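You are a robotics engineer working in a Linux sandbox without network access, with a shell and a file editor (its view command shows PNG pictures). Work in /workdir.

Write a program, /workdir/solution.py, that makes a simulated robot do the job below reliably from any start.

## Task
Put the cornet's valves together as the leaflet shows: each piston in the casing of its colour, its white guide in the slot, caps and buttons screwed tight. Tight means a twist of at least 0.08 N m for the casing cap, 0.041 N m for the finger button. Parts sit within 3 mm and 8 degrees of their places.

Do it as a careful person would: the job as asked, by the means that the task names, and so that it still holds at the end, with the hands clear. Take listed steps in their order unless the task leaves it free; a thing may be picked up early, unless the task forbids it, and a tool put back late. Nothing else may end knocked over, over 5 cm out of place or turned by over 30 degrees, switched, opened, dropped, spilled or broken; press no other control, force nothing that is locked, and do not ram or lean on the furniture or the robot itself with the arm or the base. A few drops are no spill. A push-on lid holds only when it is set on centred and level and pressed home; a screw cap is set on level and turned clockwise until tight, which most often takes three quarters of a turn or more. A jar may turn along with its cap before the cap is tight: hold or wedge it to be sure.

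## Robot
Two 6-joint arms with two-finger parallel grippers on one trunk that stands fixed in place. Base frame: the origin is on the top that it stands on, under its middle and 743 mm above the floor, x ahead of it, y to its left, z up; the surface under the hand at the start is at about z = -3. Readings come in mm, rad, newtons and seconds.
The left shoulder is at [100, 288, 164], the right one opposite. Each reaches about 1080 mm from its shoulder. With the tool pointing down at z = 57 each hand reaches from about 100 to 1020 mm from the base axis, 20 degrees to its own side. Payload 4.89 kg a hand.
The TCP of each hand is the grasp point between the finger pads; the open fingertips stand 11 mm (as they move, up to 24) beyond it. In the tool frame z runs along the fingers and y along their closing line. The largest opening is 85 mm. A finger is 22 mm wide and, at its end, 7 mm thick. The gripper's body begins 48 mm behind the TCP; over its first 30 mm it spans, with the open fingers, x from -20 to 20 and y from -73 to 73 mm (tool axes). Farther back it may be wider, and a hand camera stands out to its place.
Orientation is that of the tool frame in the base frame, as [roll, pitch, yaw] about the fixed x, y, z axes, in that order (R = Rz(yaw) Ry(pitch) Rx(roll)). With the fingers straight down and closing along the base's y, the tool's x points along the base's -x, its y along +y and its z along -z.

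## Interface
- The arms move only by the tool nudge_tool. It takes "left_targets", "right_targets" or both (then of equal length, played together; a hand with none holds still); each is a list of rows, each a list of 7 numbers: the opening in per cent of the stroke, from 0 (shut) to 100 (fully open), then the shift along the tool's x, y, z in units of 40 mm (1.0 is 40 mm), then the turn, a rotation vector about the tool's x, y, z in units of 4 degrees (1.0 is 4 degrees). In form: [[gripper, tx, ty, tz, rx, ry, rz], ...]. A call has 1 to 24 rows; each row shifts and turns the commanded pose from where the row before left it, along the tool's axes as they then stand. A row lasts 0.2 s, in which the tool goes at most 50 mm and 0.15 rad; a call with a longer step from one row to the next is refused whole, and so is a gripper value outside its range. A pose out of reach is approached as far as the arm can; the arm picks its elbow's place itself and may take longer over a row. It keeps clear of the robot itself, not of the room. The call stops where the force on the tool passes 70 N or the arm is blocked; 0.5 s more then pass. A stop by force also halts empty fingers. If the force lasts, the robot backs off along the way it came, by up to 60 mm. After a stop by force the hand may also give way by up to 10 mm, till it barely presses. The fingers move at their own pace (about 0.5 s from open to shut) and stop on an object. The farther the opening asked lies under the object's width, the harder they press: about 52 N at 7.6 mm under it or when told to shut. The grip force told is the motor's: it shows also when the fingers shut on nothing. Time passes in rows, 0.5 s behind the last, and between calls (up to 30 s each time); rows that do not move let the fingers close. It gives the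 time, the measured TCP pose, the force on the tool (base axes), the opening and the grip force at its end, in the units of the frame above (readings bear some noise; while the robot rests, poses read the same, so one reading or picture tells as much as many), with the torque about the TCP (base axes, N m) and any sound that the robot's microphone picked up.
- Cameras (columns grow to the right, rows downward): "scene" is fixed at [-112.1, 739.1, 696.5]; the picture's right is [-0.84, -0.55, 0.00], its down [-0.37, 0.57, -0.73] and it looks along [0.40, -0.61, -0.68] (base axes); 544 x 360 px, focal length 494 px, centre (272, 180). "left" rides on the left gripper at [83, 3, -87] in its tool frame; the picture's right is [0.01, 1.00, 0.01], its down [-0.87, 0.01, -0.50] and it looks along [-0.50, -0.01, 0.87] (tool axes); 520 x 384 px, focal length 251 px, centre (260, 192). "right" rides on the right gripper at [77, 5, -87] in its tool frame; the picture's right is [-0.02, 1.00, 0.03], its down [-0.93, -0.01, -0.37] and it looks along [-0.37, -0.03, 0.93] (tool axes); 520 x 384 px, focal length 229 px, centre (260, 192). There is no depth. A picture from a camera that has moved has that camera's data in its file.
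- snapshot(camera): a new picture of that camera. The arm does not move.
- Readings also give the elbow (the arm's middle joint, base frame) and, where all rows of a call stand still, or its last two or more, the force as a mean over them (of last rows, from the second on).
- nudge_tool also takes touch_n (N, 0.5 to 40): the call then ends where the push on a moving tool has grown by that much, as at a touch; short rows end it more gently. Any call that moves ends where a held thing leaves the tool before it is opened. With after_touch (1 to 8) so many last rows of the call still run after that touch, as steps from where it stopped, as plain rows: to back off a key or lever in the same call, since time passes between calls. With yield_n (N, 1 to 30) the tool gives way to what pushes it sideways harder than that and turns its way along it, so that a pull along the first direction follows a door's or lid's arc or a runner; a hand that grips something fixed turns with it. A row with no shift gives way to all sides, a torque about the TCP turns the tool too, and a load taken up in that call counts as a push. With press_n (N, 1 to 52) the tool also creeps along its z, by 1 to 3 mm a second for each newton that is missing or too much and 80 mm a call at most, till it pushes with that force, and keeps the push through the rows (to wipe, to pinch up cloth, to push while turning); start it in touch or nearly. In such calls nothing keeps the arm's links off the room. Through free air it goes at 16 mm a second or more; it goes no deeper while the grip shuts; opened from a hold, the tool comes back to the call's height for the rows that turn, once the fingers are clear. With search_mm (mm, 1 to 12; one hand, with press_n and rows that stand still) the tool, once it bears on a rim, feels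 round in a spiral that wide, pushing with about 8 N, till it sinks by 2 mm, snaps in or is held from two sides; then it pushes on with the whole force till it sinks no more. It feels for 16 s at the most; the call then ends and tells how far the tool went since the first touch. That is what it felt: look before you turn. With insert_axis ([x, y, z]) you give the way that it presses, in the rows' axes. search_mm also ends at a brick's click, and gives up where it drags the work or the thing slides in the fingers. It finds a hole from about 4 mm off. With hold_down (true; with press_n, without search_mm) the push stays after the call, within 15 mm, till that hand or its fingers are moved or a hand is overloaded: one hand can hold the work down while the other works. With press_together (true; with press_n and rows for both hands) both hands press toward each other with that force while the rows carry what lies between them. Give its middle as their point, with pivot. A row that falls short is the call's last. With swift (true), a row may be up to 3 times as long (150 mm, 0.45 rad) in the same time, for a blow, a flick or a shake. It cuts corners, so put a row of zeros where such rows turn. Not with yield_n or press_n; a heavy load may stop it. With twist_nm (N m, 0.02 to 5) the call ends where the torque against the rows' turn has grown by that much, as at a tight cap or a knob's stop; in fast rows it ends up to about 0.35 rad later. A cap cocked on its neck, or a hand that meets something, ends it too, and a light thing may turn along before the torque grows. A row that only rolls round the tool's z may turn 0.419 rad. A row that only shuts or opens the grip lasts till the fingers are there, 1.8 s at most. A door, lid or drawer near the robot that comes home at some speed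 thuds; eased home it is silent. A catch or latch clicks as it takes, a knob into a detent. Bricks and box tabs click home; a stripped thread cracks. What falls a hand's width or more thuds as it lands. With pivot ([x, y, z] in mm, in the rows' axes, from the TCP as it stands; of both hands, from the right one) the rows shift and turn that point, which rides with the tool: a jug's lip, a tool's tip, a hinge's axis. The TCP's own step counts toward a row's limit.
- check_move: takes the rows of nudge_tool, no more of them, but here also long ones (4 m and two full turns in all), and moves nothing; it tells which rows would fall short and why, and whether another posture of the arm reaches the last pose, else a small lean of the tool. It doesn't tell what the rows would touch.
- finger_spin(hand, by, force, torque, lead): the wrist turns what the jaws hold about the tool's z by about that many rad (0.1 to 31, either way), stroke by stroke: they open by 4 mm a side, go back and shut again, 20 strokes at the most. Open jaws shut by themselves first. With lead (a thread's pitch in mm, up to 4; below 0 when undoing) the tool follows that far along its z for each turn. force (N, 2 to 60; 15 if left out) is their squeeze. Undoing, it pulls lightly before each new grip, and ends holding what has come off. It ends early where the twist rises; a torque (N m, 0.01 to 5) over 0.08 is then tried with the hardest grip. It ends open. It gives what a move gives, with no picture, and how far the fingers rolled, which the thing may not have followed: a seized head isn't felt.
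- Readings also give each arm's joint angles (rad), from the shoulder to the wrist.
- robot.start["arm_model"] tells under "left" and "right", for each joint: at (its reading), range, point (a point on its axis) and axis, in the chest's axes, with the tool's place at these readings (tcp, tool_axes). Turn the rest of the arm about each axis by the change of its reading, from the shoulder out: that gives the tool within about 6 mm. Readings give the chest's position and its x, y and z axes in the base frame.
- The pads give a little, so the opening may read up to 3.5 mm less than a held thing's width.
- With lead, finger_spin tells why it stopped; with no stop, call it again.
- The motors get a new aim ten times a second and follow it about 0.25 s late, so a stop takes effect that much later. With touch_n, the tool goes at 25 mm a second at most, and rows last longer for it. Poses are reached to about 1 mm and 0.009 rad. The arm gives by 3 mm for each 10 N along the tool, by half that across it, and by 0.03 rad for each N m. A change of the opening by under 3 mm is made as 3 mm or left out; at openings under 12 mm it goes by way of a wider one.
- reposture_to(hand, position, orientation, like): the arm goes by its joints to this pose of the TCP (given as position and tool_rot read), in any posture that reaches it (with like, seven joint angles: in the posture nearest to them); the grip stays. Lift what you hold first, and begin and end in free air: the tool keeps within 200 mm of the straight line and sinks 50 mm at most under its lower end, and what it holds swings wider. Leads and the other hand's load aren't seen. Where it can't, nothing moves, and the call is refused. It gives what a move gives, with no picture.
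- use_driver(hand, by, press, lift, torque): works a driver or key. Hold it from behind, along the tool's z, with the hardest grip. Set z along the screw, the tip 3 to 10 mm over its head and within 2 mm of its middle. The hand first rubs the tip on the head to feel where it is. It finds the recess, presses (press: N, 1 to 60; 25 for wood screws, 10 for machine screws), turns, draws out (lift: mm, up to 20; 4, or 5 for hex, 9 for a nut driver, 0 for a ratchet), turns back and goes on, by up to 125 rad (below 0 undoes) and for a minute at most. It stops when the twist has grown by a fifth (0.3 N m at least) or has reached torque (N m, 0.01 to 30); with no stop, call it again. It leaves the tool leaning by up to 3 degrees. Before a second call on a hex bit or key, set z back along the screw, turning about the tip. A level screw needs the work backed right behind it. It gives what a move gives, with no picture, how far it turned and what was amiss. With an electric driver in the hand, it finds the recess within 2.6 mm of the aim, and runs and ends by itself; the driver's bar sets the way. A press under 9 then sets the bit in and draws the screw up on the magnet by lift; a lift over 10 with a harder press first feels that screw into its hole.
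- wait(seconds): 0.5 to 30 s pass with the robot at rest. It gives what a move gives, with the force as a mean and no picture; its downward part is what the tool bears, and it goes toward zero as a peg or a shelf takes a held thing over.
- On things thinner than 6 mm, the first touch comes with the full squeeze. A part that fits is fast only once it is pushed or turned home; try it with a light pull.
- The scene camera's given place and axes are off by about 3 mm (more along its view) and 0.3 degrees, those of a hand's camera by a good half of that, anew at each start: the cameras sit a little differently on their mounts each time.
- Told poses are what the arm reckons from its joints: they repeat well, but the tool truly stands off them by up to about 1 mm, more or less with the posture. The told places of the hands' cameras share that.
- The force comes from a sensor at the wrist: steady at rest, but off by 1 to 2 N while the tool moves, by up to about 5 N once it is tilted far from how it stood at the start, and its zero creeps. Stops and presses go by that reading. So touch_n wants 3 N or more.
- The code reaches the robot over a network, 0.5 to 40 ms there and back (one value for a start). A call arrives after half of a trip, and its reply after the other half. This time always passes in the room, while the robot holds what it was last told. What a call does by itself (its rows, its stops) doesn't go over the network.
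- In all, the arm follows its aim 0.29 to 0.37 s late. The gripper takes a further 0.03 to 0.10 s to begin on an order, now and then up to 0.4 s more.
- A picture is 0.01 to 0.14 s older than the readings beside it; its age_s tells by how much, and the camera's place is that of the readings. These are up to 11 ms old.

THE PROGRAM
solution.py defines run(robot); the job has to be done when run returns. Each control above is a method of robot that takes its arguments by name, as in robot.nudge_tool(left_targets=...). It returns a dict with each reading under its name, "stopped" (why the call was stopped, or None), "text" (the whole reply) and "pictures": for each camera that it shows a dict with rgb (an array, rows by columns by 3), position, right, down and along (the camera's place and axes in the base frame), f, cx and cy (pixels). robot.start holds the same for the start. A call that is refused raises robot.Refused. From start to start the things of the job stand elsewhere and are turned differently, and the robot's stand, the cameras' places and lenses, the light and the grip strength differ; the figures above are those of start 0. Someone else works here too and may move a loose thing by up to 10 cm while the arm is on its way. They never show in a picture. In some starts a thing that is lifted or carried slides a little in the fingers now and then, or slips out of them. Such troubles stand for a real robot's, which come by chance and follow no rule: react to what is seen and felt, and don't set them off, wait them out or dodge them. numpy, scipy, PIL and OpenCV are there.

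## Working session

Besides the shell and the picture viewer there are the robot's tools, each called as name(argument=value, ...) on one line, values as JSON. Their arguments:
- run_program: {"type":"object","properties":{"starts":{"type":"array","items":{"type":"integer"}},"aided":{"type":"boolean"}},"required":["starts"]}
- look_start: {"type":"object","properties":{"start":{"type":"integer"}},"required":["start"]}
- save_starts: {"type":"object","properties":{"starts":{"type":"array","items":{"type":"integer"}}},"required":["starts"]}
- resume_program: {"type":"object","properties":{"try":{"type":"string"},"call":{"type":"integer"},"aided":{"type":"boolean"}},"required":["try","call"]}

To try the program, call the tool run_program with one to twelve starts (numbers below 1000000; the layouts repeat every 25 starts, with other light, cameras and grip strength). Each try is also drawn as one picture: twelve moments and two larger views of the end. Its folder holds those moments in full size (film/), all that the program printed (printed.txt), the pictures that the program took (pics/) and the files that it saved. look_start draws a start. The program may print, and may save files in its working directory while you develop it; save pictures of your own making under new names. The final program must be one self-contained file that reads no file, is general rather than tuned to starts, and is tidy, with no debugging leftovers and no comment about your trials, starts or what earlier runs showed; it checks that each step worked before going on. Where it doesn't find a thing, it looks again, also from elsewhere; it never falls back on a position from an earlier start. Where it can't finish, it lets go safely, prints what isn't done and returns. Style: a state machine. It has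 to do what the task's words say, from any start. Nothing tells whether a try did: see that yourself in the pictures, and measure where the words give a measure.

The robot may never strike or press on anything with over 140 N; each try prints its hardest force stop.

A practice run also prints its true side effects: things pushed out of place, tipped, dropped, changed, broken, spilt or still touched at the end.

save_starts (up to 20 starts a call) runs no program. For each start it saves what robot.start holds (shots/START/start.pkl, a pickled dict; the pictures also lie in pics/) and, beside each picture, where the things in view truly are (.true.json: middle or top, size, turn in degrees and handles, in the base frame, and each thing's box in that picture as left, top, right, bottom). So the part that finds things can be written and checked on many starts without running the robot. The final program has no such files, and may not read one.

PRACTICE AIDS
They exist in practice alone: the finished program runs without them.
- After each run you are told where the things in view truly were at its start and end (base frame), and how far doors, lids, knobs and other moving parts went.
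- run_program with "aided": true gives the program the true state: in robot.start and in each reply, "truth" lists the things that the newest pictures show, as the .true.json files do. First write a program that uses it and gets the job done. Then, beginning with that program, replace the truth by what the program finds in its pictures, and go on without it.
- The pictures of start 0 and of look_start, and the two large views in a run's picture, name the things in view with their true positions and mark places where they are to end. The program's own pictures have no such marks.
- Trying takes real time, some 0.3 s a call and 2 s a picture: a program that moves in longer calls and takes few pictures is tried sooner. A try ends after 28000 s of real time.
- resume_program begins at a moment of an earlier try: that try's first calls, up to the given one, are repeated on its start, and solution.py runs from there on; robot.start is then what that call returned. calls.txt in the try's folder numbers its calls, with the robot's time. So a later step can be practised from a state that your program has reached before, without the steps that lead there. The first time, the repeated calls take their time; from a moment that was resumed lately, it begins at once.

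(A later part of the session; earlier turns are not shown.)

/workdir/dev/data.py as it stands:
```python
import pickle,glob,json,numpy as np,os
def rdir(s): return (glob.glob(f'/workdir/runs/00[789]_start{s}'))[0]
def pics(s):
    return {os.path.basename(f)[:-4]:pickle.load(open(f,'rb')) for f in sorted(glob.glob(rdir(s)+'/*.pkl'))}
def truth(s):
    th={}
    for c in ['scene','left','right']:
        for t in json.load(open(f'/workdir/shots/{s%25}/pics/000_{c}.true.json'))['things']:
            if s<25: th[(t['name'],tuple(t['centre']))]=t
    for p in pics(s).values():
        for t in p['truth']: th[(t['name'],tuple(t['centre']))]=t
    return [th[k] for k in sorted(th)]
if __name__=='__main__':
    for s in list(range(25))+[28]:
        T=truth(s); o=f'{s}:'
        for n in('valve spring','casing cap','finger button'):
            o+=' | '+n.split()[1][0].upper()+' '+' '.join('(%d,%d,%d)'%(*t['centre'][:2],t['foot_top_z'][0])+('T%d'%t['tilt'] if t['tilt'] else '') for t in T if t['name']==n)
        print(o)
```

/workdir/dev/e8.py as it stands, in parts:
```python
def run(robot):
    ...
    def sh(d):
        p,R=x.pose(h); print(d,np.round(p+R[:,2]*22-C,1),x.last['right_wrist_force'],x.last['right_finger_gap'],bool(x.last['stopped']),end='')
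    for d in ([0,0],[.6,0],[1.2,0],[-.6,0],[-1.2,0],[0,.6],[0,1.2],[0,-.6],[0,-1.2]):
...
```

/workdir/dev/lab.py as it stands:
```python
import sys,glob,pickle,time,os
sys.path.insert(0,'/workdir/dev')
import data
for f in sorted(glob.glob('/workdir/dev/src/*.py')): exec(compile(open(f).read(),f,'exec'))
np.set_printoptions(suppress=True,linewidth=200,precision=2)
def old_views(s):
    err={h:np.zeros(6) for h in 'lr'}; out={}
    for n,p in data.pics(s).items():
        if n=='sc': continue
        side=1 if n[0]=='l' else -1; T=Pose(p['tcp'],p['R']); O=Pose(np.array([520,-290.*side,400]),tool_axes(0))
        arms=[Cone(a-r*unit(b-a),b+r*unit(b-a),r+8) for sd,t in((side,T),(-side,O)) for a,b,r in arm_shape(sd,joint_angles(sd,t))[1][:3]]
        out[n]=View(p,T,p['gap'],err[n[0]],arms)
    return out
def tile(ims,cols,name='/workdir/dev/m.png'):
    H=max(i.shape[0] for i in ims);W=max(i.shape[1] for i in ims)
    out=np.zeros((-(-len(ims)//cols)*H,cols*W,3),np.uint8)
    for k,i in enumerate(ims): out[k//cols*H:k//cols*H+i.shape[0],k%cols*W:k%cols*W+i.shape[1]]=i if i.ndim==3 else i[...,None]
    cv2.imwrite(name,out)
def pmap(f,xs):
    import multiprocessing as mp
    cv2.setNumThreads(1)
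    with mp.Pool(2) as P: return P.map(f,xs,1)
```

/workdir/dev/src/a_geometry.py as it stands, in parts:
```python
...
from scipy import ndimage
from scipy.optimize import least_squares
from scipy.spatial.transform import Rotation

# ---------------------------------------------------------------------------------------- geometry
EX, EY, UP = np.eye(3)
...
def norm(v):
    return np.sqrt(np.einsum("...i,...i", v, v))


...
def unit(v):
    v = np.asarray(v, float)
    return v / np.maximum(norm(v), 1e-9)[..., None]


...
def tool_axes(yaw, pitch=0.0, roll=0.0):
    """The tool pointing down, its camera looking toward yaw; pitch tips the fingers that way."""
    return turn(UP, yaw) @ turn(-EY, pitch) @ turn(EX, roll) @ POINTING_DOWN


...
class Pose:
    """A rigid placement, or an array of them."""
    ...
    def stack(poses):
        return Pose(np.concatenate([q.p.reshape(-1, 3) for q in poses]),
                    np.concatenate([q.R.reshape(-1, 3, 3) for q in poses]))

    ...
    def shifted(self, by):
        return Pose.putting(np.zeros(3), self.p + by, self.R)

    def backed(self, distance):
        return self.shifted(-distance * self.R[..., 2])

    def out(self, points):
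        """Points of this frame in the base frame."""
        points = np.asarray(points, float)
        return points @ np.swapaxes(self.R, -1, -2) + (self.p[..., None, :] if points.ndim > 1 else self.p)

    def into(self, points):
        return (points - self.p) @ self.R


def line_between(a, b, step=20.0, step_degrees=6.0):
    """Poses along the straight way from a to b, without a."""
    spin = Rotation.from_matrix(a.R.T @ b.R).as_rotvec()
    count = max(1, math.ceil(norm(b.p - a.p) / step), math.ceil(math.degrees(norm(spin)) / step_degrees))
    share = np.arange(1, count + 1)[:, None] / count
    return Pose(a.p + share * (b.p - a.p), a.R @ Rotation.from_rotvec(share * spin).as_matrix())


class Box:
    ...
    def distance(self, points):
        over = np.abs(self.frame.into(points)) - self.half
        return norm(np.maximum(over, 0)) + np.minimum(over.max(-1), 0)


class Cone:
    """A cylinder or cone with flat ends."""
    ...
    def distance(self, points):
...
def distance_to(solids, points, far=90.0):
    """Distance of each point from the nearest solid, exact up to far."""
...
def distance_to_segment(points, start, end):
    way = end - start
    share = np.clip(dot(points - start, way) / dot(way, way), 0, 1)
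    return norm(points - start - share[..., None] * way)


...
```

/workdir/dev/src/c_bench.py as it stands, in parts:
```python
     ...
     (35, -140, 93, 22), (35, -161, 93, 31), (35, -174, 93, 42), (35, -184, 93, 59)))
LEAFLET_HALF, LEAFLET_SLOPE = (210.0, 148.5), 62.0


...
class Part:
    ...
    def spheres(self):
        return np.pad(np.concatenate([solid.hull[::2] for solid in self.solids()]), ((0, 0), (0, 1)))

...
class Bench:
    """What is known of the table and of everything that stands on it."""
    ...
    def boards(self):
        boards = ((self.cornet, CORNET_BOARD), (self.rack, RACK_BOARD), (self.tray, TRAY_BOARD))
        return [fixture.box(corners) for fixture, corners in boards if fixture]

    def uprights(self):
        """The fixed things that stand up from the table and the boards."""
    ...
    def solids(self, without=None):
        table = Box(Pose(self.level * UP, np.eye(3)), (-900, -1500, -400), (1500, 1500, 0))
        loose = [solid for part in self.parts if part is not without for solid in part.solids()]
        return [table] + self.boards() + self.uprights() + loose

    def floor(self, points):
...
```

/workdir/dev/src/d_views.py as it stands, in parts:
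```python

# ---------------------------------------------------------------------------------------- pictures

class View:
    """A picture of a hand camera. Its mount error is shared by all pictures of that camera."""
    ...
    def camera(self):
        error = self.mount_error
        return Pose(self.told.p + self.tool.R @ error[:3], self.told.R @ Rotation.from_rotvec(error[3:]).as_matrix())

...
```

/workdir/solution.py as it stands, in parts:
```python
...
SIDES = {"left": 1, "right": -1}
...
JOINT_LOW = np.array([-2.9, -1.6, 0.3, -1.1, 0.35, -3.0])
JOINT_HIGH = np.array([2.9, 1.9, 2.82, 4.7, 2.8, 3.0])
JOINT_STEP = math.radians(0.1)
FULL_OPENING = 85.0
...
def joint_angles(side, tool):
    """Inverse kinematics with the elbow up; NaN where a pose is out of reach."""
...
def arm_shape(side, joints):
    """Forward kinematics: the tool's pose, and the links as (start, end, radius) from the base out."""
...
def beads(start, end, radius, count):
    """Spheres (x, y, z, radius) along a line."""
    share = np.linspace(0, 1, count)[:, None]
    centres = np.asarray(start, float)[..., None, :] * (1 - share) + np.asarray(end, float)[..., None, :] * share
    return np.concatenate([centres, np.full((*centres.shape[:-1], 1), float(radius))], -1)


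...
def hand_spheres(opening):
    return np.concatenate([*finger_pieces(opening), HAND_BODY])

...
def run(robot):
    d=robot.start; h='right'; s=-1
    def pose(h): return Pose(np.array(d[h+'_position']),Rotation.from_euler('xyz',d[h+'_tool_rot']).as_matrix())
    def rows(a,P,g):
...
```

View /workdir/dev/m.png

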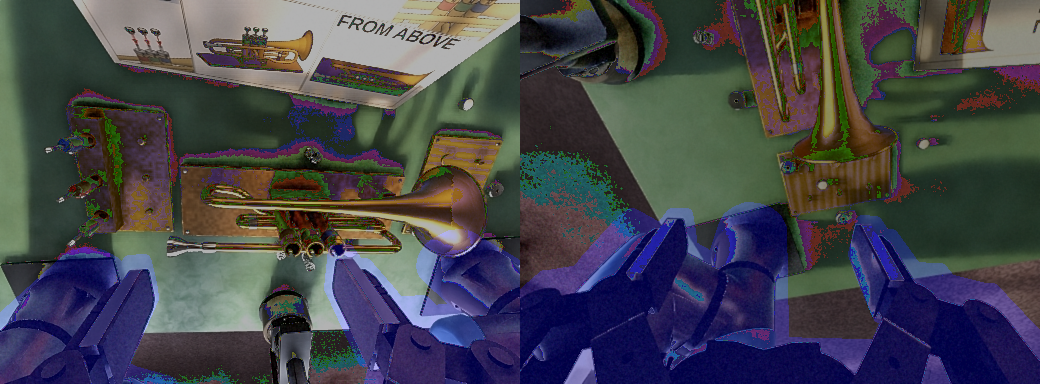

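```bash
cd /workdir && python - <<'EOF'
p='dev/src/a_geometry.py'; s=open(p).read()
s=s.replace("from scipy.optimize import least_squares\n","from scipy.optimize import least_squares\nfrom scipy.sparse.csgraph import dijkstra\n"); open(p,'w').write(s)
p='dev/src/c_bench.py'; s=open(p).read()
s=s.replace("""        return [table] + self.boards() + self.uprights() + loose
""","""        unexplored = [] if self.cornet else [Box(BASE_FRAME, *corners) for corners in UNEXPLORED]
        return [table] + self.boards() + self.uprights() + loose + unexplored
""").replace("Box(Pose(self.level * UP, np.eye(3)), (-900, -1500, -400), (1500, 1500, 0))","Box(BASE_FRAME, (-900, -1500, -400), (1500, 1500, self.level))")
s=s.replace("LEAFLET_HALF, LEAFLET_SLOPE = (210.0, 148.5), 62.0\n","""LEAFLET_HALF = (210.0, 148.5)
BASE_FRAME = Pose(np.zeros(3), np.eye(3))
UNEXPLORED = (((130, -150, 0), (390, 150, 190)), ((390, -400, 0), (760, 400, 270)))     # avoided until it is seen
"""); open(p,'w').write(s)
EOF
cat > dev/src/m_arm.py <<'EOF'


# ---------------------------------------------------------------------------------- moving the arms

class Setback(Exception):
    """A step did not work out; the state machine goes on from what it then sees and feels."""


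TRAVEL_MARGIN = 12.0
MAST = Box(BASE_FRAME, (-160, -35, 0), (35, 35, 1200))
TRAVEL_WEIGHTS = np.array([1.0, 1.0, 0.8, 0.5, 0.5, 0.15])


def parked(swing):
    """Joint angles with the upper arm upright and the hand high over the table."""
    return np.array([swing, 0.0, 1.0, 1.0, math.pi / 2, 0.0])


class Arm:
    """One arm with its gripper and camera. It keeps track of the commanded pose, which rows are relative to."""

    def __init__(self, robot, readings, bench, name):
        self.robot, self.readings, self.bench, self.name, self.side = robot, readings, bench, name, SIDES[name]
        self.aim, self.opening = self.pose, min(self.gap, FULL_OPENING)
        self.other = None
        self.held = None        # the part in the fingers, in the tool frame
        self.mount_error = np.zeros(6)

    def read(self, what):
        return np.array(self.readings[f"{self.name}_{what}"], float)

    @property
    def pose(self):
        return Pose(self.read("position"), Rotation.from_euler("xyz", self.read("tool_rot")).as_matrix())

    @property
    def gap(self):
        return float(self.read("finger_gap"))

    @property
    def joints(self):
        return joint_angles(self.side, self.aim)

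    def links(self):
        return arm_shape(self.side, self.joints)[1]

    def look(self):
        picture = self.robot.snapshot(camera=self.name)["pictures"][self.name]
        arms = [Cone(a - r * unit(b - a), b + r * unit(b - a), r + 8) for arm in (self, self.other) for a, b, r in arm.links()[:3]]
        return View(picture, self.pose, min(self.gap, FULL_OPENING), self.mount_error, arms)

    # Plain moves

    def follow(self, path, opening=None, **limits):
        """Plays the poses, with one opening or one for each. Gives why it stopped early, or None."""
        openings = np.broadcast_to(self.opening if opening is None else opening, len(path))
        for first in range(0, len(path), 24):
            rows = []
            for i in range(first, min(first + 24, len(path))):
                spin = Rotation.from_matrix(self.aim.R.T @ path.R[i]).as_rotvec()
                rows.append(np.r_[100 * openings[i] / FULL_OPENING, self.aim.into(path.p[i]) / 40, np.degrees(spin) / 4].tolist())
                self.aim, self.opening = path[i], float(openings[i])
            try:
                reply = self.robot.nudge_tool(**{f"{self.name}_targets": rows}, **limits)
            except self.robot.Refused as refusal:
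                self.aim = self.pose
                raise Setback(f"a move was refused: {refusal}")
            self.readings.update(reply)
            if reply["stopped"] or norm(self.pose.p - self.aim.p) > 6 or np.abs(self.pose.R - self.aim.R).max() > 0.06:
                self.aim = self.pose
                return reply["stopped"] or "the arm fell short"
        return None

    def move(self, goal, step=20.0, opening=None, **limits):
        return self.follow(line_between(self.aim, goal, step), opening, **limits)

    def grip(self, opening):
        self.follow(Pose.stack([self.aim] * 3), opening)

    def go(self, path):
        """Follows a path through free air."""
        stopped = self.follow(path, self.opening)
        if stopped:
            raise Setback(f"the {self.name} arm was stopped on its way: {stopped}")

    def fine_aim(self, goal, point):
        """The joints move in small steps. Gives the pose to ask for, near the goal, that places a point of the tool best."""
        now = joint_angles(self.side, self.pose)
        nearby = np.array(list(itertools.product((-1, 0, 1), (-1, 0, 1), (-1, 0, 1), range(-2, 3), range(-2, 3), (0,))))
        steps = (np.rint((joint_angles(self.side, goal) - now) / JOINT_STEP) + nearby) * JOINT_STEP
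        poses = arm_shape(self.side, now + steps)[0]
        miss = norm((poses.out(point) - goal.out(point)) * [1, 1, 0.3]) ** 2 + (60 * norm(poses.R[..., 2] - goal.R[:, 2])) ** 2
        return arm_shape(self.side, self.joints + steps[np.argmin(miss)])[0]

    # Room to move

    def hand(self, opening, held=None):
        return np.concatenate([hand_spheres(opening)] + ([held.spheres()] if held else []))

    def body(self, joints, hand):
        """Centres and radii of spheres round the hand, the wrist and the rest of the arm."""
        tool, links = arm_shape(self.side, joints)
        wrist = np.concatenate([beads(*link, 4) for link in links[5:]], -2)
        rest = np.concatenate([beads(*link, count) for link, count in zip(links[1:5], (4, 9, 3, 9))], -2)
        return (tool.out(hand[:, :3]), hand[:, 3]), (wrist[..., :3], wrist[..., 3] + 8), (rest[..., :3], rest[..., 3])

    def can_stand(self, joints, hand):
        """Which of these postures keep the joints in range and the arm off the robot and the bench."""
        fine = ((joints > JOINT_LOW) & (joints < JOINT_HIGH)).all(-1)
        if fine.any():
            groups = self.body(joints[fine], hand)
            spare = [(MAST.distance(centres) - radii).min(-1) - 22 for centres, radii in groups]
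            for (centres, radii), (start, end, radius) in itertools.product(groups[:2], arm_shape(self.side, joints[fine])[1][:3]):
                spare.append((distance_to_segment(centres, start[:, None], end[:, None]) - radii - radius).min(-1) - 27)
            solids = self.bench.solids()
            spare += [(distance_to(solids, centres, 70.0) - radii).min(-1) - 6 for centres, radii in groups[1:]]
            fine[fine] = np.min(spare, 0) > 0
        return fine

    def passes(self, joints, hand, links):
        """Which of these postures keep clear of these links of the other arm."""
        gaps = [(distance_to_segment(centres, start, end) - radii - radius).min(-1)
                for centres, radii in self.body(joints, hand) for start, end, radius in links]
        return np.min(gaps, 0) > 32

    @staticmethod
    def clearance(poses, hand, solids):
        return (distance_to(solids, poses.out(hand[:, :3]), 60.0) - hand[:, 3]).min(-1)

    def sweep(self, start, end):
        """Joint angles from start to end, about a row apart."""
        count = 1
        while True:
            joints = np.linspace(start, end, count + 1)
            poses = arm_shape(self.side, joints)[0]
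            turns = Rotation.from_matrix(np.swapaxes(poses.R[:-1], 1, 2) @ poses.R[1:]).magnitude()
            excess = max(norm(np.diff(poses.p, axis=0)).max() / 36, turns.max() / 0.13)
            if excess <= 1:
                return joints
            count = math.ceil(count * excess)

    def route(self, goal):
        """A free way to these joint angles through a small roadmap whose edges are checked when needed, or None."""
        hand, solids = self.hand(min(self.gap, FULL_OPENING), self.held), self.bench.solids()
        ends = arm_shape(self.side, np.array([self.joints, goal]))[0]
        rng = np.random.default_rng(0)
        stops = [ends] + [ends.shifted(rise * UP) for rise in (30, 70, 130, 200, 280, 360)] + [ends.backed(50), ends.backed(120)]
        stops.append(Pose(rng.uniform((180, -400, 240), (600, 400, 480), (30, 3)), tool_axes(rng.uniform(-120, 120, 30))))
        stops = Pose.stack(stops)
        nodes, margins = joint_angles(self.side, stops), self.clearance(stops, hand, solids)
        usable = self.can_stand(nodes, hand) & (margins > TRAVEL_MARGIN)
        usable[usable] = self.passes(nodes[usable], hand, self.other.links())
        cramped, usable[:2] = not usable[0], True
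        nodes, margins = nodes[usable], np.minimum(margins[usable] - 1.5, TRAVEL_MARGIN)
        costs, checked = norm((nodes[:, None] - nodes) * TRAVEL_WEIGHTS) + 0.05, set()

        def is_free(a, b):
            joints = np.linspace(nodes[a], nodes[b], 3 * len(self.sweep(nodes[a], nodes[b])))[1:]
            under_way = joints[norm((joints - nodes[0]) * TRAVEL_WEIGHTS) > 0.06 * cramped]
            return (self.clearance(arm_shape(self.side, joints)[0], hand, solids).min() > min(margins[a], margins[b])
                    and self.can_stand(under_way, hand).all() and self.passes(under_way, hand, self.other.links()).all())

        for _ in range(150):
            before, chain = dijkstra(costs, indices=1, return_predecessors=True)[1], [0]
            while chain[-1] != 1:
                if before[chain[-1]] < 0:
                    return None
                chain.append(before[chain[-1]])
            for a, b in zip(chain, chain[1:]):
                if (a, b) not in checked and not is_free(a, b):
                    costs[a, b] = costs[b, a] = 0
                    break
                checked.add((a, b))
            else:
                return arm_shape(self.side, np.concatenate([self.sweep(nodes[a], nodes[b])[1:] for a, b in zip(chain, chain[1:])]))[0]
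        return None

    def robot_agrees(self, path):
        """Asks the robot whether it reaches the path, thinned to one call."""
        rows, last = [], self.aim
        for i in np.unique(np.linspace(0, len(path) - 1, 24).round().astype(int)):
            spin = np.degrees(Rotation.from_matrix(last.R.T @ path.R[i]).as_rotvec())
            rows.append(np.r_[100 * self.opening / FULL_OPENING, last.into(path.p[i]) / 40, spin / 4].tolist())
            last = path[i]
        try:
            return "fall short" not in self.robot.check_move(**{f"{self.name}_targets": rows})["text"]
        except self.robot.Refused:
            return False

    def park(self, suits=lambda links: True):
        """Lifts the arm out of the way, to a posture whose links suit. Tells whether there was one."""
        for swing in (0.0, -0.3, 0.3, -0.7, 0.7, -1.1, -1.5, 1.1, 1.5):
            joints = parked(swing)
            if not suits(arm_shape(self.side, joints)[1]) or not self.can_stand(joints[None], self.hand(self.opening))[0]:
                continue
            if np.abs(joints - self.joints).max() < 0.02:
                return True
            path = self.route(joints)
            if path is not None and self.robot_agrees(path):
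                self.go(path)
                return True
        return False

    def travel(self, goal, then=None):
        """Goes to the goal, from where the poses 'then' have to be in reach too. Tells whether there was a way."""
        onward = Pose.stack([goal] if then is None else [goal, then])
        joints, hand = joint_angles(self.side, onward), self.hand(min(self.gap, FULL_OPENING), self.held)
        if not self.can_stand(joints, hand).all():
            return False
        if self.other.aim.p[2] < 500 or not self.passes(joints, hand, self.other.links()).all():
            if not self.other.park(lambda links: self.passes(joints, hand, links).all()):
                return False
        path = self.route(joints[0])
        if path is None or not self.robot_agrees(Pose.stack([path, onward])):
            return False
        self.go(path)
        return True
EOF
cat > dev/e11.py <<'EOF'

import pickle
# x, y, z of the TCP and yaw, pitch of the left hand; mirrored for the right one
SURVEY = ((300, 170, 290, -35, 35), (300, -10, 285, 15, 45), (340, 60, 320, -5, 15), (350, 80, 310, -170, 0), (130, 140, 305, -150, 0),
          (230, 50, 280, 0, 0), (200, 170, 280, 110, 0), (330, 280, 305, 60, 0), (500, 280, 320, 30, 0),
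          (400, 280, 320, -130, 0), (280, 265, 300, -70, 10))
def dump(v): return dict(pic=dict(rgb=v.rgb,position=v.told.p,right=v.told.R[:,0],down=v.told.R[:,1],along=v.told.R[:,2],f=v.focal,cx=v.middle[0]+.5,cy=v.middle[1]+.5),tool=(v.tool.p,v.tool.R),opening=v.opening,arms=[(a.start,a.start+a.axis*a.length,a.radius) for a in v.arms])
def run(robot):
    rd=dict(robot.start); b=Bench(); L,R=[Arm(robot,rd,b,n) for n in SIDES]; L.other,R.other=R,L; out={}
    print(L.joints[0].round(2),R.joints[0].round(2))
    for a in (R,L):
        for i,(x,y,z,yaw,pitch) in enumerate(SURVEY):
            if a.travel(Pose(np.array([x,y*a.side,z],float),tool_axes(yaw*a.side,pitch))): out[a.name[0]+str(i)]=dump(a.look())
            else: print('no way',a.name,i)
    pickle.dump(out,open('survey.pkl','wb'))
EOF
cat dev/src/*.py dev/e11.py > solution.py
cat > dev/fake.py <<'EOF'
class Fake:
    class Refused(Exception): pass
    def __init__(s,st): s.start=pickle.load(open(f'/workdir/shots/{st}/start.pkl','rb')); s.d=dict(s.start); s.rows=0
    def nudge_tool(s,**kw):
        for h in SIDES:
            if h+'_targets' in kw:
                p=np.array(s.d[h+'_position']);R=Rotation.from_euler('xyz',s.d[h+'_tool_rot'])
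                for r in kw[h+'_targets']: p=p+R.apply(r[1:4])*40; R=R*Rotation.from_rotvec(np.radians(r[4:])*4); s.rows+=1
                s.d[h+'_position']=p; s.d[h+'_tool_rot']=R.as_euler('xyz'); s.d[h+'_finger_gap']=r[0]*.85
        return s.d
    def check_move(s,**kw): return dict(text='ok')
    def snapshot(s,camera): return s.start
EOF
cat > dev/t.py <<'EOF'
exec(open('dev/lab.py').read()); exec(open('dev/fake.py').read()); exec(open('dev/e11.py').read().replace("'survey.pkl'","'/tmp/s.pkl'"))
for s in range(25):
    t=time.time(); f=Fake(s); print(s,end=' '); run(f)
print(f.rows,round(time.time()-t,1))
EOF
OMP_NUM_THREADS=1 python dev/t.py | tr '\n' ';'
```

```text
0 -0.29 0.59;no way right 1;no way left 1;1 0.36 -0.28;no way right 1;no way left 1;2 0.12 0.16;no way right 1;no way left 1;3 0.04 0.15;no way right 1;no way left 1;4 0.12 -0.04;no way right 1;no way left 1;5 -0.23 0.39;no way right 1;no way left 1;6 -0.0 0.37;no way right 1;no way left 1;7 -0.03 -0.07;no way right 1;no way left 1;8 0.4 -0.26;no way right 1;no way left 1;9 0.08 0.27;no way right 1;no way left 1;10 0.47 -0.24;no way right 1;no way left 1;11 0.34 -0.1;no way right 1;no way left 1;12 0.17 0.2;no way right 1;no way left 1;13 0.07 0.43;no way right 1;no way left 1;14 -0.17 0.26;no way right 1;no way left 1;15 0.14 0.16;no way right 1;no way left 1;16 0.29 -0.16;no way right 1;no way left 1;17 -0.35 0.37;no way right 1;no way left 1;18 0.19 0.17;no way right 1;no way left 1;19 0.4 -0.04;no way right 1;no way left 1;20 -0.59 0.6;no way right 1;no way left 1;21 0.15 0.1;no way right 1;no way left 1;22 0.33 -0.03;no way right 1;no way left 1;23 -0.1 0.4;no way right 1;no way left 1;24 0.23 -0.0;no way right 1;no way left 1;271 0.5;
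```

```bash
cd /workdir && sed -i 's/(300, -10, 285, 15, 45)/(340, 10, 290, 15, 45)/' dev/e11.py && cat > dev/t.py <<'EOF'
exec(open('dev/lab.py').read()); exec(open('dev/fake.py').read()); exec(open('dev/e11.py').read().replace("'survey.pkl'","'/tmp/s.pkl'"))
f=Fake(0); run(f)
for x,y,z,a,p in SURVEY: print(joint_angles(1,Pose(np.array([x,y,z],float),tool_axes(a,p))))
EOF
OMP_NUM_THREADS=1 python dev/t.py; cat dev/src/*.py dev/e11.py > solution.py
```

```text
-0.29 0.59
[ 0.25 -0.82  2.44  2.2   1.37 -0.3 ]
[ 1.03 -0.02  1.99  2.24  2.32  1.19]
[ 0.69 -0.22  1.91  1.91  1.72  0.59]
[ 0.56 -0.15  1.8   1.65  1.57 -2.41]
[ 0.84 -0.59  2.08  1.5   1.57 -1.78]
[ 0.8  -0.25  1.96  1.71  1.57  0.8 ]
[ 0.57 -0.6   2.15  1.55  1.57  2.49]
[ 0.02 -0.54  2.06  1.52  1.57  1.07]
[ 0.01 -0.12  1.75  1.63  1.57  0.54]
[ 0.02 -0.36  1.93  1.57  1.57 -2.25]
[-0.09 -0.76  2.17  1.46  1.4  -1.31]
```

run_program(starts=[0,1,2,3,4,5,6,7,8,9,10,11], aided=true)

```text
start 0: the program ran to its end; ended at 75 s after 70 calls; force stops 0; side effects: none; picture: runs/022_start0/film.png
truly, at the start (base frame, mm): valve spring middle [365.0, 354.0, 25.0], turned 161.0 degrees; red piston middle [270.0, 401.0, 61.0], turned -62.0 degrees; valve spring middle [381.0, 183.0, 17.0], turned -51.0 degrees; green piston middle [330.0, 396.0, 61.0], turned -147.0 degrees; valve spring middle [288.0, 321.0, 25.0], turned -89.0 degrees; blue piston middle [211.0, 408.0, 61.0], turned -77.0 degrees; casing cap middle [299.0, 188.0, 3.0], turned 28.0 degrees; finger button middle [345.0, -57.0, 5.0], turned 66.0 degrees; casing cap middle [345.0, 101.0, 3.0], turned -167.0 degrees; casing cap middle [91.0, 96.0, 3.0], turned -67.0 degrees; finger button middle [168.0, -165.0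, 13.0], turned 169.0 degrees; leaflet middle [510.0, 26.0, 130.0], turned -101.0 degrees
truly, at the end (base frame, mm): valve spring middle [365.0, 354.0, 25.0], turned 161.0 degrees; red piston middle [270.0, 401.0, 61.0], turned -62.0 degrees; valve spring middle [381.0, 183.0, 17.0], turned -51.0 degrees; green piston middle [330.0, 396.0, 61.0], turned -147.0 degrees; valve spring middle [288.0, 321.0, 25.0], turned -89.0 degrees; blue piston middle [211.0, 408.0, 61.0], turned -77.0 degrees; casing cap middle [299.0, 188.0, 3.0], turned 28.0 degrees; finger button middle [345.0, -57.0, 5.0], turned 66.0 degrees; casing cap middle [345.0, 101.0, 3.0], turned -167.0 degrees; finger button middle [90.0, -99.0, 5.0], turned 62.0 degrees; casing cap middle [91.0, 96.0, 3.0], turned -67.0 degrees; finger button middle [168.0, -165.0, 13.0], turned 169.0 degrees; leaflet middle [510.0, 26.0, 130.0], turned -101.0 degrees
-0.29 0.59

start 1: the program ran to its end; ended at 78 s after 70 calls; force stops 0; side effects: none; picture: runs/022_start1/film.png
truly, at the start (base frame, mm): valve spring middle [171.0, 16.0, 13.0], turned -179.0 degrees; red piston middle [319.0, 298.0, 57.0], turned -59.0 degrees; valve spring middle [347.0, -32.0, 13.0], turned -81.0 degrees; green piston middle [260.0, 303.0, 57.0], turned -144.0 degrees; valve spring middle [141.0, -39.0, 13.0], turned -102.0 degrees; blue piston middle [379.0, 293.0, 57.0], turned -74.0 degrees; casing cap middle [195.0, -252.0, 7.0], turned -129.0 degrees; finger button middle [255.0, -251.0, 10.0], turned 33.0 degrees; casing cap middle [269.0, -392.0, -1.0], turned 178.0 degrees; finger button middle [245.0, -301.0, 10.0], turned -29.0 degrees; casing cap middle [150.0, -127.0, -1.0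], turned 86.0 degrees; finger button middle [421.0, -281.0, 2.0], turned 77.0 degrees; leaflet middle [542.0, 27.0, 127.0], turned -99.0 degrees
truly, at the end (base frame, mm): valve spring middle [171.0, 16.0, 13.0], turned -179.0 degrees; red piston middle [319.0, 298.0, 57.0], turned -59.0 degrees; valve spring middle [347.0, -32.0, 13.0], turned -81.0 degrees; green piston middle [260.0, 303.0, 57.0], turned -144.0 degrees; valve spring middle [141.0, -39.0, 13.0], turned -102.0 degrees; blue piston middle [379.0, 293.0, 57.0], turned -74.0 degrees; casing cap middle [195.0, -252.0, 7.0], turned -129.0 degrees; finger button middle [255.0, -251.0, 10.0], turned 33.0 degrees; casing cap middle [269.0, -392.0, -1.0], turned 178.0 degrees; finger button middle [245.0, -301.0, 10.0], turned -29.0 degrees; casing cap middle [150.0, -127.0, -1.0], turned 86.0 degrees; finger button middle [421.0, -281.0, 2.0], turned 77.0 degrees; leaflet middle [542.0, 27.0, 127.0], turned -99.0 degrees
0.36 -0.28

start 2: the program ran to its end; ended at 76 s after 70 calls; force stops 0; side effects: none; picture: runs/022_start2/film.png
truly, at the start (base frame, mm): red piston middle [230.0, 252.0, 58.0], turned -50.0 degrees; green piston middle [285.0, 258.0, 58.0], turned -135.0 degrees; valve spring middle [327.0, 83.0, 17.0], turned 172.0 degrees; blue piston middle [176.0, 248.0, 58.0], turned -65.0 degrees; casing cap middle [88.0, -69.0, 4.0], turned -60.0 degrees; casing cap middle [487.0, -402.0, 4.0], turned 127.0 degrees; finger button middle [373.0, -427.0, 7.0], turned 82.0 degrees; casing cap middle [380.0, 53.0, 4.0], turned -71.0 degrees; leaflet middle [529.0, 37.0, 132.0], turned -87.0 degrees
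truly, at the end (base frame, mm): valve spring middle [240.0, 339.0, 17.0], turned 28.0 degrees; red piston middle [230.0, 252.0, 58.0], turned -50.0 degrees; valve spring middle [291.0, -43.0, 17.0], turned 111.0 degrees; green piston middle [285.0, 258.0, 58.0], turned -135.0 degrees; valve spring middle [327.0, 83.0, 17.0], turned 172.0 degrees; blue piston middle [176.0, 248.0, 58.0], turned -65.0 degrees; casing cap middle [88.0, -69.0, 4.0], turned -60.0 degrees; finger button middle [318.0, -346.0, 15.0], turned -76.0 degrees; casing cap middle [487.0, -402.0, 4.0], turned 127.0 degrees; finger button middle [373.0, -427.0, 7.0], turned 82.0 degrees; casing cap middle [380.0, 53.0, 4.0], turned -71.0 degrees; leaflet middle [529.0, 37.0, 132.0], turned -87.0 degrees
0.12 0.16

start 3: the program ran to its end; ended at 74 s after 70 calls; force stops 0; side effects: none; picture: runs/022_start3/film.png
truly, at the start (base frame, mm): valve spring middle [69.0, 182.0, 15.0], turned -41.0 degrees; red piston middle [259.0, 393.0, 59.0], turned -60.0 degrees; green piston middle [200.0, 399.0, 59.0], turned -145.0 degrees; blue piston middle [318.0, 389.0, 59.0], turned -75.0 degrees; casing cap middle [164.0, -335.0, 2.0], turned -86.0 degrees; finger button middle [69.0, -146.0, 4.0], turned -90.0 degrees; casing cap middle [196.0, -193.0, 10.0], turned -98.0 degrees; finger button middle [317.0, -257.0, 5.0], turned 91.0 degrees; casing cap middle [60.0, -246.0, 2.0], turned 66.0 degrees; leaflet middle [437.0, -8.0, 129.0], turned -91.0 degrees
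truly, at the end (base frame, mm): valve spring middle [69.0, 182.0, 15.0], turned -41.0 degrees; red piston middle [259.0, 393.0, 59.0], turned -60.0 degrees; valve spring middle [295.0, 99.0, 15.0], turned 136.0 degrees; green piston middle [200.0, 399.0, 59.0], turned -145.0 degrees; blue piston middle [318.0, 389.0, 59.0], turned -75.0 degrees; finger button middle [69.0, -146.0, 4.0], turned -90.0 degrees; casing cap middle [196.0, -193.0, 10.0], turned -98.0 degrees; finger button middle [317.0, -257.0, 5.0], turned 91.0 degrees; casing cap middle [60.0, -246.0, 2.0], turned 66.0 degrees; finger button middle [263.0, 24.0, 5.0], turned -83.0 degrees; leaflet middle [437.0, -8.0, 129.0], turned -91.0 degrees
0.04 0.15

start 4: the program ran to its end; ended at 75 s after 70 calls; force stops 0; side effects: none; picture: runs/022_start4/film.png
truly, at the start (base frame, mm): red piston middle [205.0, 342.0, 56.0], turned -53.0 degrees; green piston middle [259.0, 344.0, 56.0], turned -138.0 degrees; blue piston middle [314.0, 346.0, 56.0], turned -68.0 degrees; casing cap middle [385.0, -146.0, 3.0], turned 58.0 degrees; casing cap middle [164.0, -157.0, 3.0], turned -98.0 degrees; finger button middle [375.0, -80.0, 5.0], turned -83.0 degrees; leaflet middle [531.0, 33.0, 131.0], turned -88.0 degrees
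truly, at the end (base frame, mm): valve spring middle [322.0, 151.0, 16.0], turned 126.0 degrees; red piston middle [205.0, 342.0, 56.0], turned -53.0 degrees; valve spring middle [93.0, -3.0, 16.0], turned 52.0 degrees; green piston middle [259.0, 344.0, 56.0], turned -138.0 degrees; valve spring middle [140.0, 3.0, 16.0], turned -134.0 degrees; blue piston middle [314.0, 346.0, 56.0], turned -68.0 degrees; casing cap middle [345.0, -334.0, 3.0], turned -32.0 degrees; finger button middle [338.0, -115.0, 5.0], turned 113.0 degrees; casing cap middle [385.0, -146.0, 3.0], turned 58.0 degrees; casing cap middle [164.0, -157.0, 3.0], turned -98.0 degrees; finger button middle [375.0, -80.0, 5.0], turned -83.0 degrees; leaflet middle [531.0, 33.0, 131.0], turned -88.0 degrees
0.12 -0.04

start 5: the program ran to its end; ended at 78 s after 70 calls; force stops 0; side effects: none; picture: runs/022_start5/film.png
truly, at the start (base frame, mm): red piston middle [279.0, 307.0, 54.0], turned -52.0 degrees; green piston middle [220.0, 305.0, 54.0], turned -137.0 degrees; blue piston middle [338.0, 310.0, 54.0], turned -67.0 degrees; casing cap middle [124.0, -97.0, -3.0], turned -121.0 degrees; finger button middle [432.0, -207.0, -1.0], turned -150.0 degrees; finger button middle [438.0, -362.0, -1.0], turned 39.0 degrees; casing cap middle [348.0, -218.0, 2.0], turned -66.0 degrees; leaflet middle [564.0, 125.0, 124.0], turned -84.0 degrees; pick tin middle [779.0, 570.0, 1.0], turned -77.0 degrees; earplug case middle [851.0, 464.0, 2.0], turned 163.0 degrees
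truly, at the end (base frame, mm): red piston middle [279.0, 307.0, 54.0], turned -52.0 degrees; valve spring middle [116.0, 4.0, 11.0], turned 49.0 degrees; green piston middle [220.0, 305.0, 54.0], turned -137.0 degrees; valve spring middle [283.0, 263.0, 19.0], turned -63.0 degrees; blue piston middle [338.0, 310.0, 54.0], turned -67.0 degrees; casing cap middle [124.0, -97.0, -3.0], turned -121.0 degrees; finger button middle [432.0, -207.0, -1.0], turned -150.0 degrees; casing cap middle [230.0, -339.0, 5.0], turned -77.0 degrees; finger button middle [438.0, -362.0, -1.0], turned 39.0 degrees; casing cap middle [348.0, -218.0, 2.0], turned -66.0 degrees; finger button middle [332.0, -104.0, -1.0], turned -74.0 degrees; leaflet middle [564.0, 125.0, 124.0], turned -84.0 degrees
-0.23 0.39

start 6: the program ran to its end; ended at 75 s after 70 calls; force stops 0; side effects: none; picture: runs/022_start6/film.png
truly, at the start (base frame, mm): valve spring middle [331.0, 147.0, 8.0], turned -114.0 degrees; red piston middle [235.0, 356.0, 47.0], turned -60.0 degrees; valve spring middle [372.0, 429.0, 8.0], turned -121.0 degrees; green piston middle [340.0, 348.0, 47.0], turned -145.0 degrees; valve spring middle [392.0, 35.0, 8.0], turned 61.0 degrees; blue piston middle [288.0, 352.0, 47.0], turned -75.0 degrees; casing cap middle [374.0, -93.0, -5.0], turned 56.0 degrees; finger button middle [331.0, -90.0, -3.0], turned -142.0 degrees; finger button middle [165.0, -139.0, -3.0], turned -83.0 degrees; casing cap middle [305.0, -37.0, -5.0], turned -29.0 degrees; finger button middle [99.0, -113.0, -3.0], turned -108.0 degrees; leaflet middle [547.0, -19.0, 123.0], turned -103.0 degrees
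truly, at the end (base frame, mm): valve spring middle [331.0, 147.0, 8.0], turned -114.0 degrees; red piston middle [235.0, 356.0, 47.0], turned -60.0 degrees; valve spring middle [372.0, 429.0, 8.0], turned -121.0 degrees; green piston middle [340.0, 348.0, 47.0], turned -145.0 degrees; valve spring middle [392.0, 35.0, 8.0], turned 61.0 degrees; blue piston middle [288.0, 352.0, 47.0], turned -75.0 degrees; casing cap middle [374.0, -93.0, -5.0], turned 56.0 degrees; finger button middle [331.0, -90.0, -3.0], turned -142.0 degrees; finger button middle [165.0, -139.0, -3.0], turned -83.0 degrees; casing cap middle [305.0, -37.0, -5.0], turned -29.0 degrees; finger button middle [99.0, -113.0, -3.0], turned -108.0 degrees; leaflet middle [547.0, -19.0, 123.0], turned -103.0 degrees
-0.0 0.37

start 7: the program ran to its end; ended at 76 s after 70 calls; force stops 0; side effects: none; picture: runs/022_start7/film.png
truly, at the start (base frame, mm): valve spring middle [480.0, 222.0, 12.0], turned -178.0 degrees; red piston middle [204.0, 366.0, 52.0], turned -53.0 degrees; valve spring middle [384.0, 14.0, 12.0], turned 80.0 degrees; green piston middle [310.0, 371.0, 52.0], turned -138.0 degrees; valve spring middle [41.0, 221.0, 12.0], turned 14.0 degrees; blue piston middle [258.0, 368.0, 52.0], turned -68.0 degrees; casing cap middle [268.0, -386.0, 0.0], turned -176.0 degrees; casing cap middle [298.0, -264.0, 8.0], turned -50.0 degrees; casing cap middle [391.0, -123.0, 0.0], turned 156.0 degrees; leaflet middle [558.0, -21.0, 128.0], turned -92.0 degrees
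truly, at the end (base frame, mm): valve spring middle [480.0, 222.0, 12.0], turned -178.0 degrees; red piston middle [204.0, 366.0, 52.0], turned -53.0 degrees; valve spring middle [384.0, 14.0, 12.0], turned 80.0 degrees; green piston middle [310.0, 371.0, 52.0], turned -138.0 degrees; valve spring middle [41.0, 221.0, 12.0], turned 14.0 degrees; blue piston middle [258.0, 368.0, 52.0], turned -68.0 degrees; casing cap middle [268.0, -386.0, 0.0], turned -176.0 degrees; finger button middle [379.0, -47.0, 2.0], turned -72.0 degrees; casing cap middle [298.0, -264.0, 8.0], turned -50.0 degrees; casing cap middle [391.0, -123.0, 0.0], turned 156.0 degrees
-0.03 -0.07

start 8: the program ran to its end; ended at 77 s after 70 calls; force stops 0; side effects: none; picture: runs/022_start8/film.png
truly, at the start (base frame, mm): red piston middle [236.0, 265.0, 45.0], turned -50.0 degrees; green piston middle [287.0, 271.0, 45.0], turned -135.0 degrees; valve spring middle [479.0, 228.0, 7.0], turned -56.0 degrees; blue piston middle [185.0, 260.0, 45.0], turned -65.0 degrees; finger button middle [400.0, -435.0, -3.0], turned -53.0 degrees; casing cap middle [53.0, -133.0, -5.0], turned 99.0 degrees; leaflet middle [505.0, -32.0, 123.0], turned -93.0 degrees
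truly, at the end (base frame, mm): valve spring middle [319.0, -20.0, 7.0], turned 88.0 degrees; red piston middle [236.0, 265.0, 45.0], turned -50.0 degrees; valve spring middle [305.0, 113.0, 7.0], turned -111.0 degrees; green piston middle [287.0, 271.0, 45.0], turned -135.0 degrees; valve spring middle [479.0, 228.0, 7.0], turned -56.0 degrees; blue piston middle [185.0, 260.0, 45.0], turned -65.0 degrees; casing cap middle [267.0, -307.0, 3.0], turned 77.0 degrees; finger button middle [400.0, -435.0, -3.0], turned -53.0 degrees; casing cap middle [53.0, -133.0, -5.0], turned 99.0 degrees; casing cap middle [106.0, -43.0, -5.0], turned 0.0 degrees; leaflet middle [505.0, -32.0, 123.0], turned -93.0 degrees
0.4 -0.26

start 9: the program ran to its end; ended at 74 s after 70 calls; force stops 0; side effects: none; picture: runs/022_start9/film.png
truly, at the start (base frame, mm): valve spring middle [346.0, 114.0, 11.0], turned -169.0 degrees; red piston middle [311.0, 362.0, 50.0], turned -55.0 degrees; valve spring middle [370.0, 443.0, 11.0], turned -166.0 degrees; green piston middle [257.0, 363.0, 50.0], turned -140.0 degrees; valve spring middle [122.0, 84.0, 11.0], turned 45.0 degrees; blue piston middle [204.0, 362.0, 50.0], turned -70.0 degrees; casing cap middle [146.0, -338.0, -2.0], turned -42.0 degrees; casing cap middle [321.0, -388.0, -2.0], turned -9.0 degrees; finger button middle [380.0, -116.0, 0.0], turned -93.0 degrees; casing cap middle [81.0, -63.0, -2.0], turned 122.0 degrees; finger button middle [304.0, 38.0, 0.0], turned -92.0 degrees; leaflet middle [487.0, 133.0, 126.0], turned -89.0 degrees
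truly, at the end (base frame, mm): valve spring middle [346.0, 114.0, 11.0], turned -169.0 degrees; red piston middle [311.0, 362.0, 50.0], turned -55.0 degrees; valve spring middle [370.0, 443.0, 11.0], turned -166.0 degrees; green piston middle [257.0, 363.0, 50.0], turned -140.0 degrees; valve spring middle [122.0, 84.0, 11.0], turned 45.0 degrees; blue piston middle [204.0, 362.0, 50.0], turned -70.0 degrees; finger button middle [284.0, -201.0, 9.0], turned -70.0 degrees; casing cap middle [321.0, -388.0, -2.0], turned -9.0 degrees; finger button middle [380.0, -116.0, 0.0], turned -93.0 degrees; casing cap middle [81.0, -63.0, -2.0], turned 122.0 degrees; finger button middle [304.0, 38.0, 0.0], turned -92.0 degrees; leaflet middle [487.0, 133.0, 126.0], turned -89.0 degrees
0.08 0.27

start 10: the program ran to its end; ended at 76 s after 70 calls; force stops 0; side effects: none; picture: runs/022_start10/film.png
truly, at the start (base frame, mm): valve spring middle [112.0, 44.0, 11.0], turned -94.0 degrees; red piston middle [310.0, 293.0, 54.0], turned -52.0 degrees; green piston middle [251.0, 290.0, 54.0], turned -137.0 degrees; valve spring middle [123.0, 165.0, 11.0], turned 141.0 degrees; blue piston middle [193.0, 286.0, 54.0], turned -67.0 degrees; casing cap middle [271.0, -310.0, 5.0], turned -47.0 degrees; finger button middle [307.0, -392.0, -1.0], turned -55.0 degrees; casing cap middle [531.0, -334.0, -3.0], turned -144.0 degrees; finger button middle [349.0, -248.0, 7.0], turned -75.0 degrees; casing cap middle [281.0, -420.0, -3.0], turned -68.0 degrees; finger button middle [318.0, -35.0, -1.0], turned 27.0 degrees; leaflet middle [516.0, 18.0, 124.0], turned -93.0 degrees
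truly, at the end (base frame, mm): valve spring middle [112.0, 44.0, 11.0], turned -94.0 degrees; red piston middle [310.0, 293.0, 54.0], turned -52.0 degrees; valve spring middle [51.0, 283.0, 11.0], turned -52.0 degrees; green piston middle [251.0, 290.0, 54.0], turned -137.0 degrees; valve spring middle [123.0, 165.0, 11.0], turned 141.0 degrees; blue piston middle [193.0, 286.0, 54.0], turned -67.0 degrees; casing cap middle [271.0, -310.0, 5.0], turned -47.0 degrees; casing cap middle [531.0, -334.0, -3.0], turned -144.0 degrees; finger button middle [349.0, -248.0, 7.0], turned -75.0 degrees; casing cap middle [281.0, -420.0, -3.0], turned -68.0 degrees; finger button middle [318.0, -35.0, -1.0], turned 27.0 degrees; leaflet middle [516.0, 18.0, 124.0], turned -93.0 degrees
0.47 -0.24

start 11: the program ran to its end; ended at 76 s after 70 calls; force stops 0; side effects: none; picture: runs/022_start11/film.png
truly, at the start (base frame, mm): valve spring middle [111.0, 71.0, 18.0], turned 67.0 degrees; red piston middle [221.0, 353.0, 61.0], turned -61.0 degrees; green piston middle [338.0, 341.0, 61.0], turned -146.0 degrees; valve spring middle [362.0, 41.0, 18.0], turned -94.0 degrees; blue piston middle [280.0, 347.0, 61.0], turned -76.0 degrees; casing cap middle [350.0, -292.0, 4.0], turned -93.0 degrees; casing cap middle [6.0, -215.0, 4.0], turned 49.0 degrees; leaflet middle [503.0, 15.0, 131.0], turned -101.0 degrees
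truly, at the end (base frame, mm): valve spring middle [111.0, 71.0, 18.0], turned 67.0 degrees; red piston middle [221.0, 353.0, 61.0], turned -61.0 degrees; valve spring middle [25.0, 257.0, 18.0], turned -41.0 degrees; green piston middle [338.0, 341.0, 61.0], turned -146.0 degrees; valve spring middle [362.0, 41.0, 18.0], turned -94.0 degrees; blue piston middle [280.0, 347.0, 61.0], turned -76.0 degrees; casing cap middle [350.0, -292.0, 4.0], turned -93.0 degrees; finger button middle [63.0, -291.0, 6.0], turned 62.0 degrees; casing cap middle [6.0, -215.0, 4.0], turned 49.0 degrees; leaflet middle [503.0, 15.0, 131.0], turned -101.0 degrees
0.34 -0.1
```

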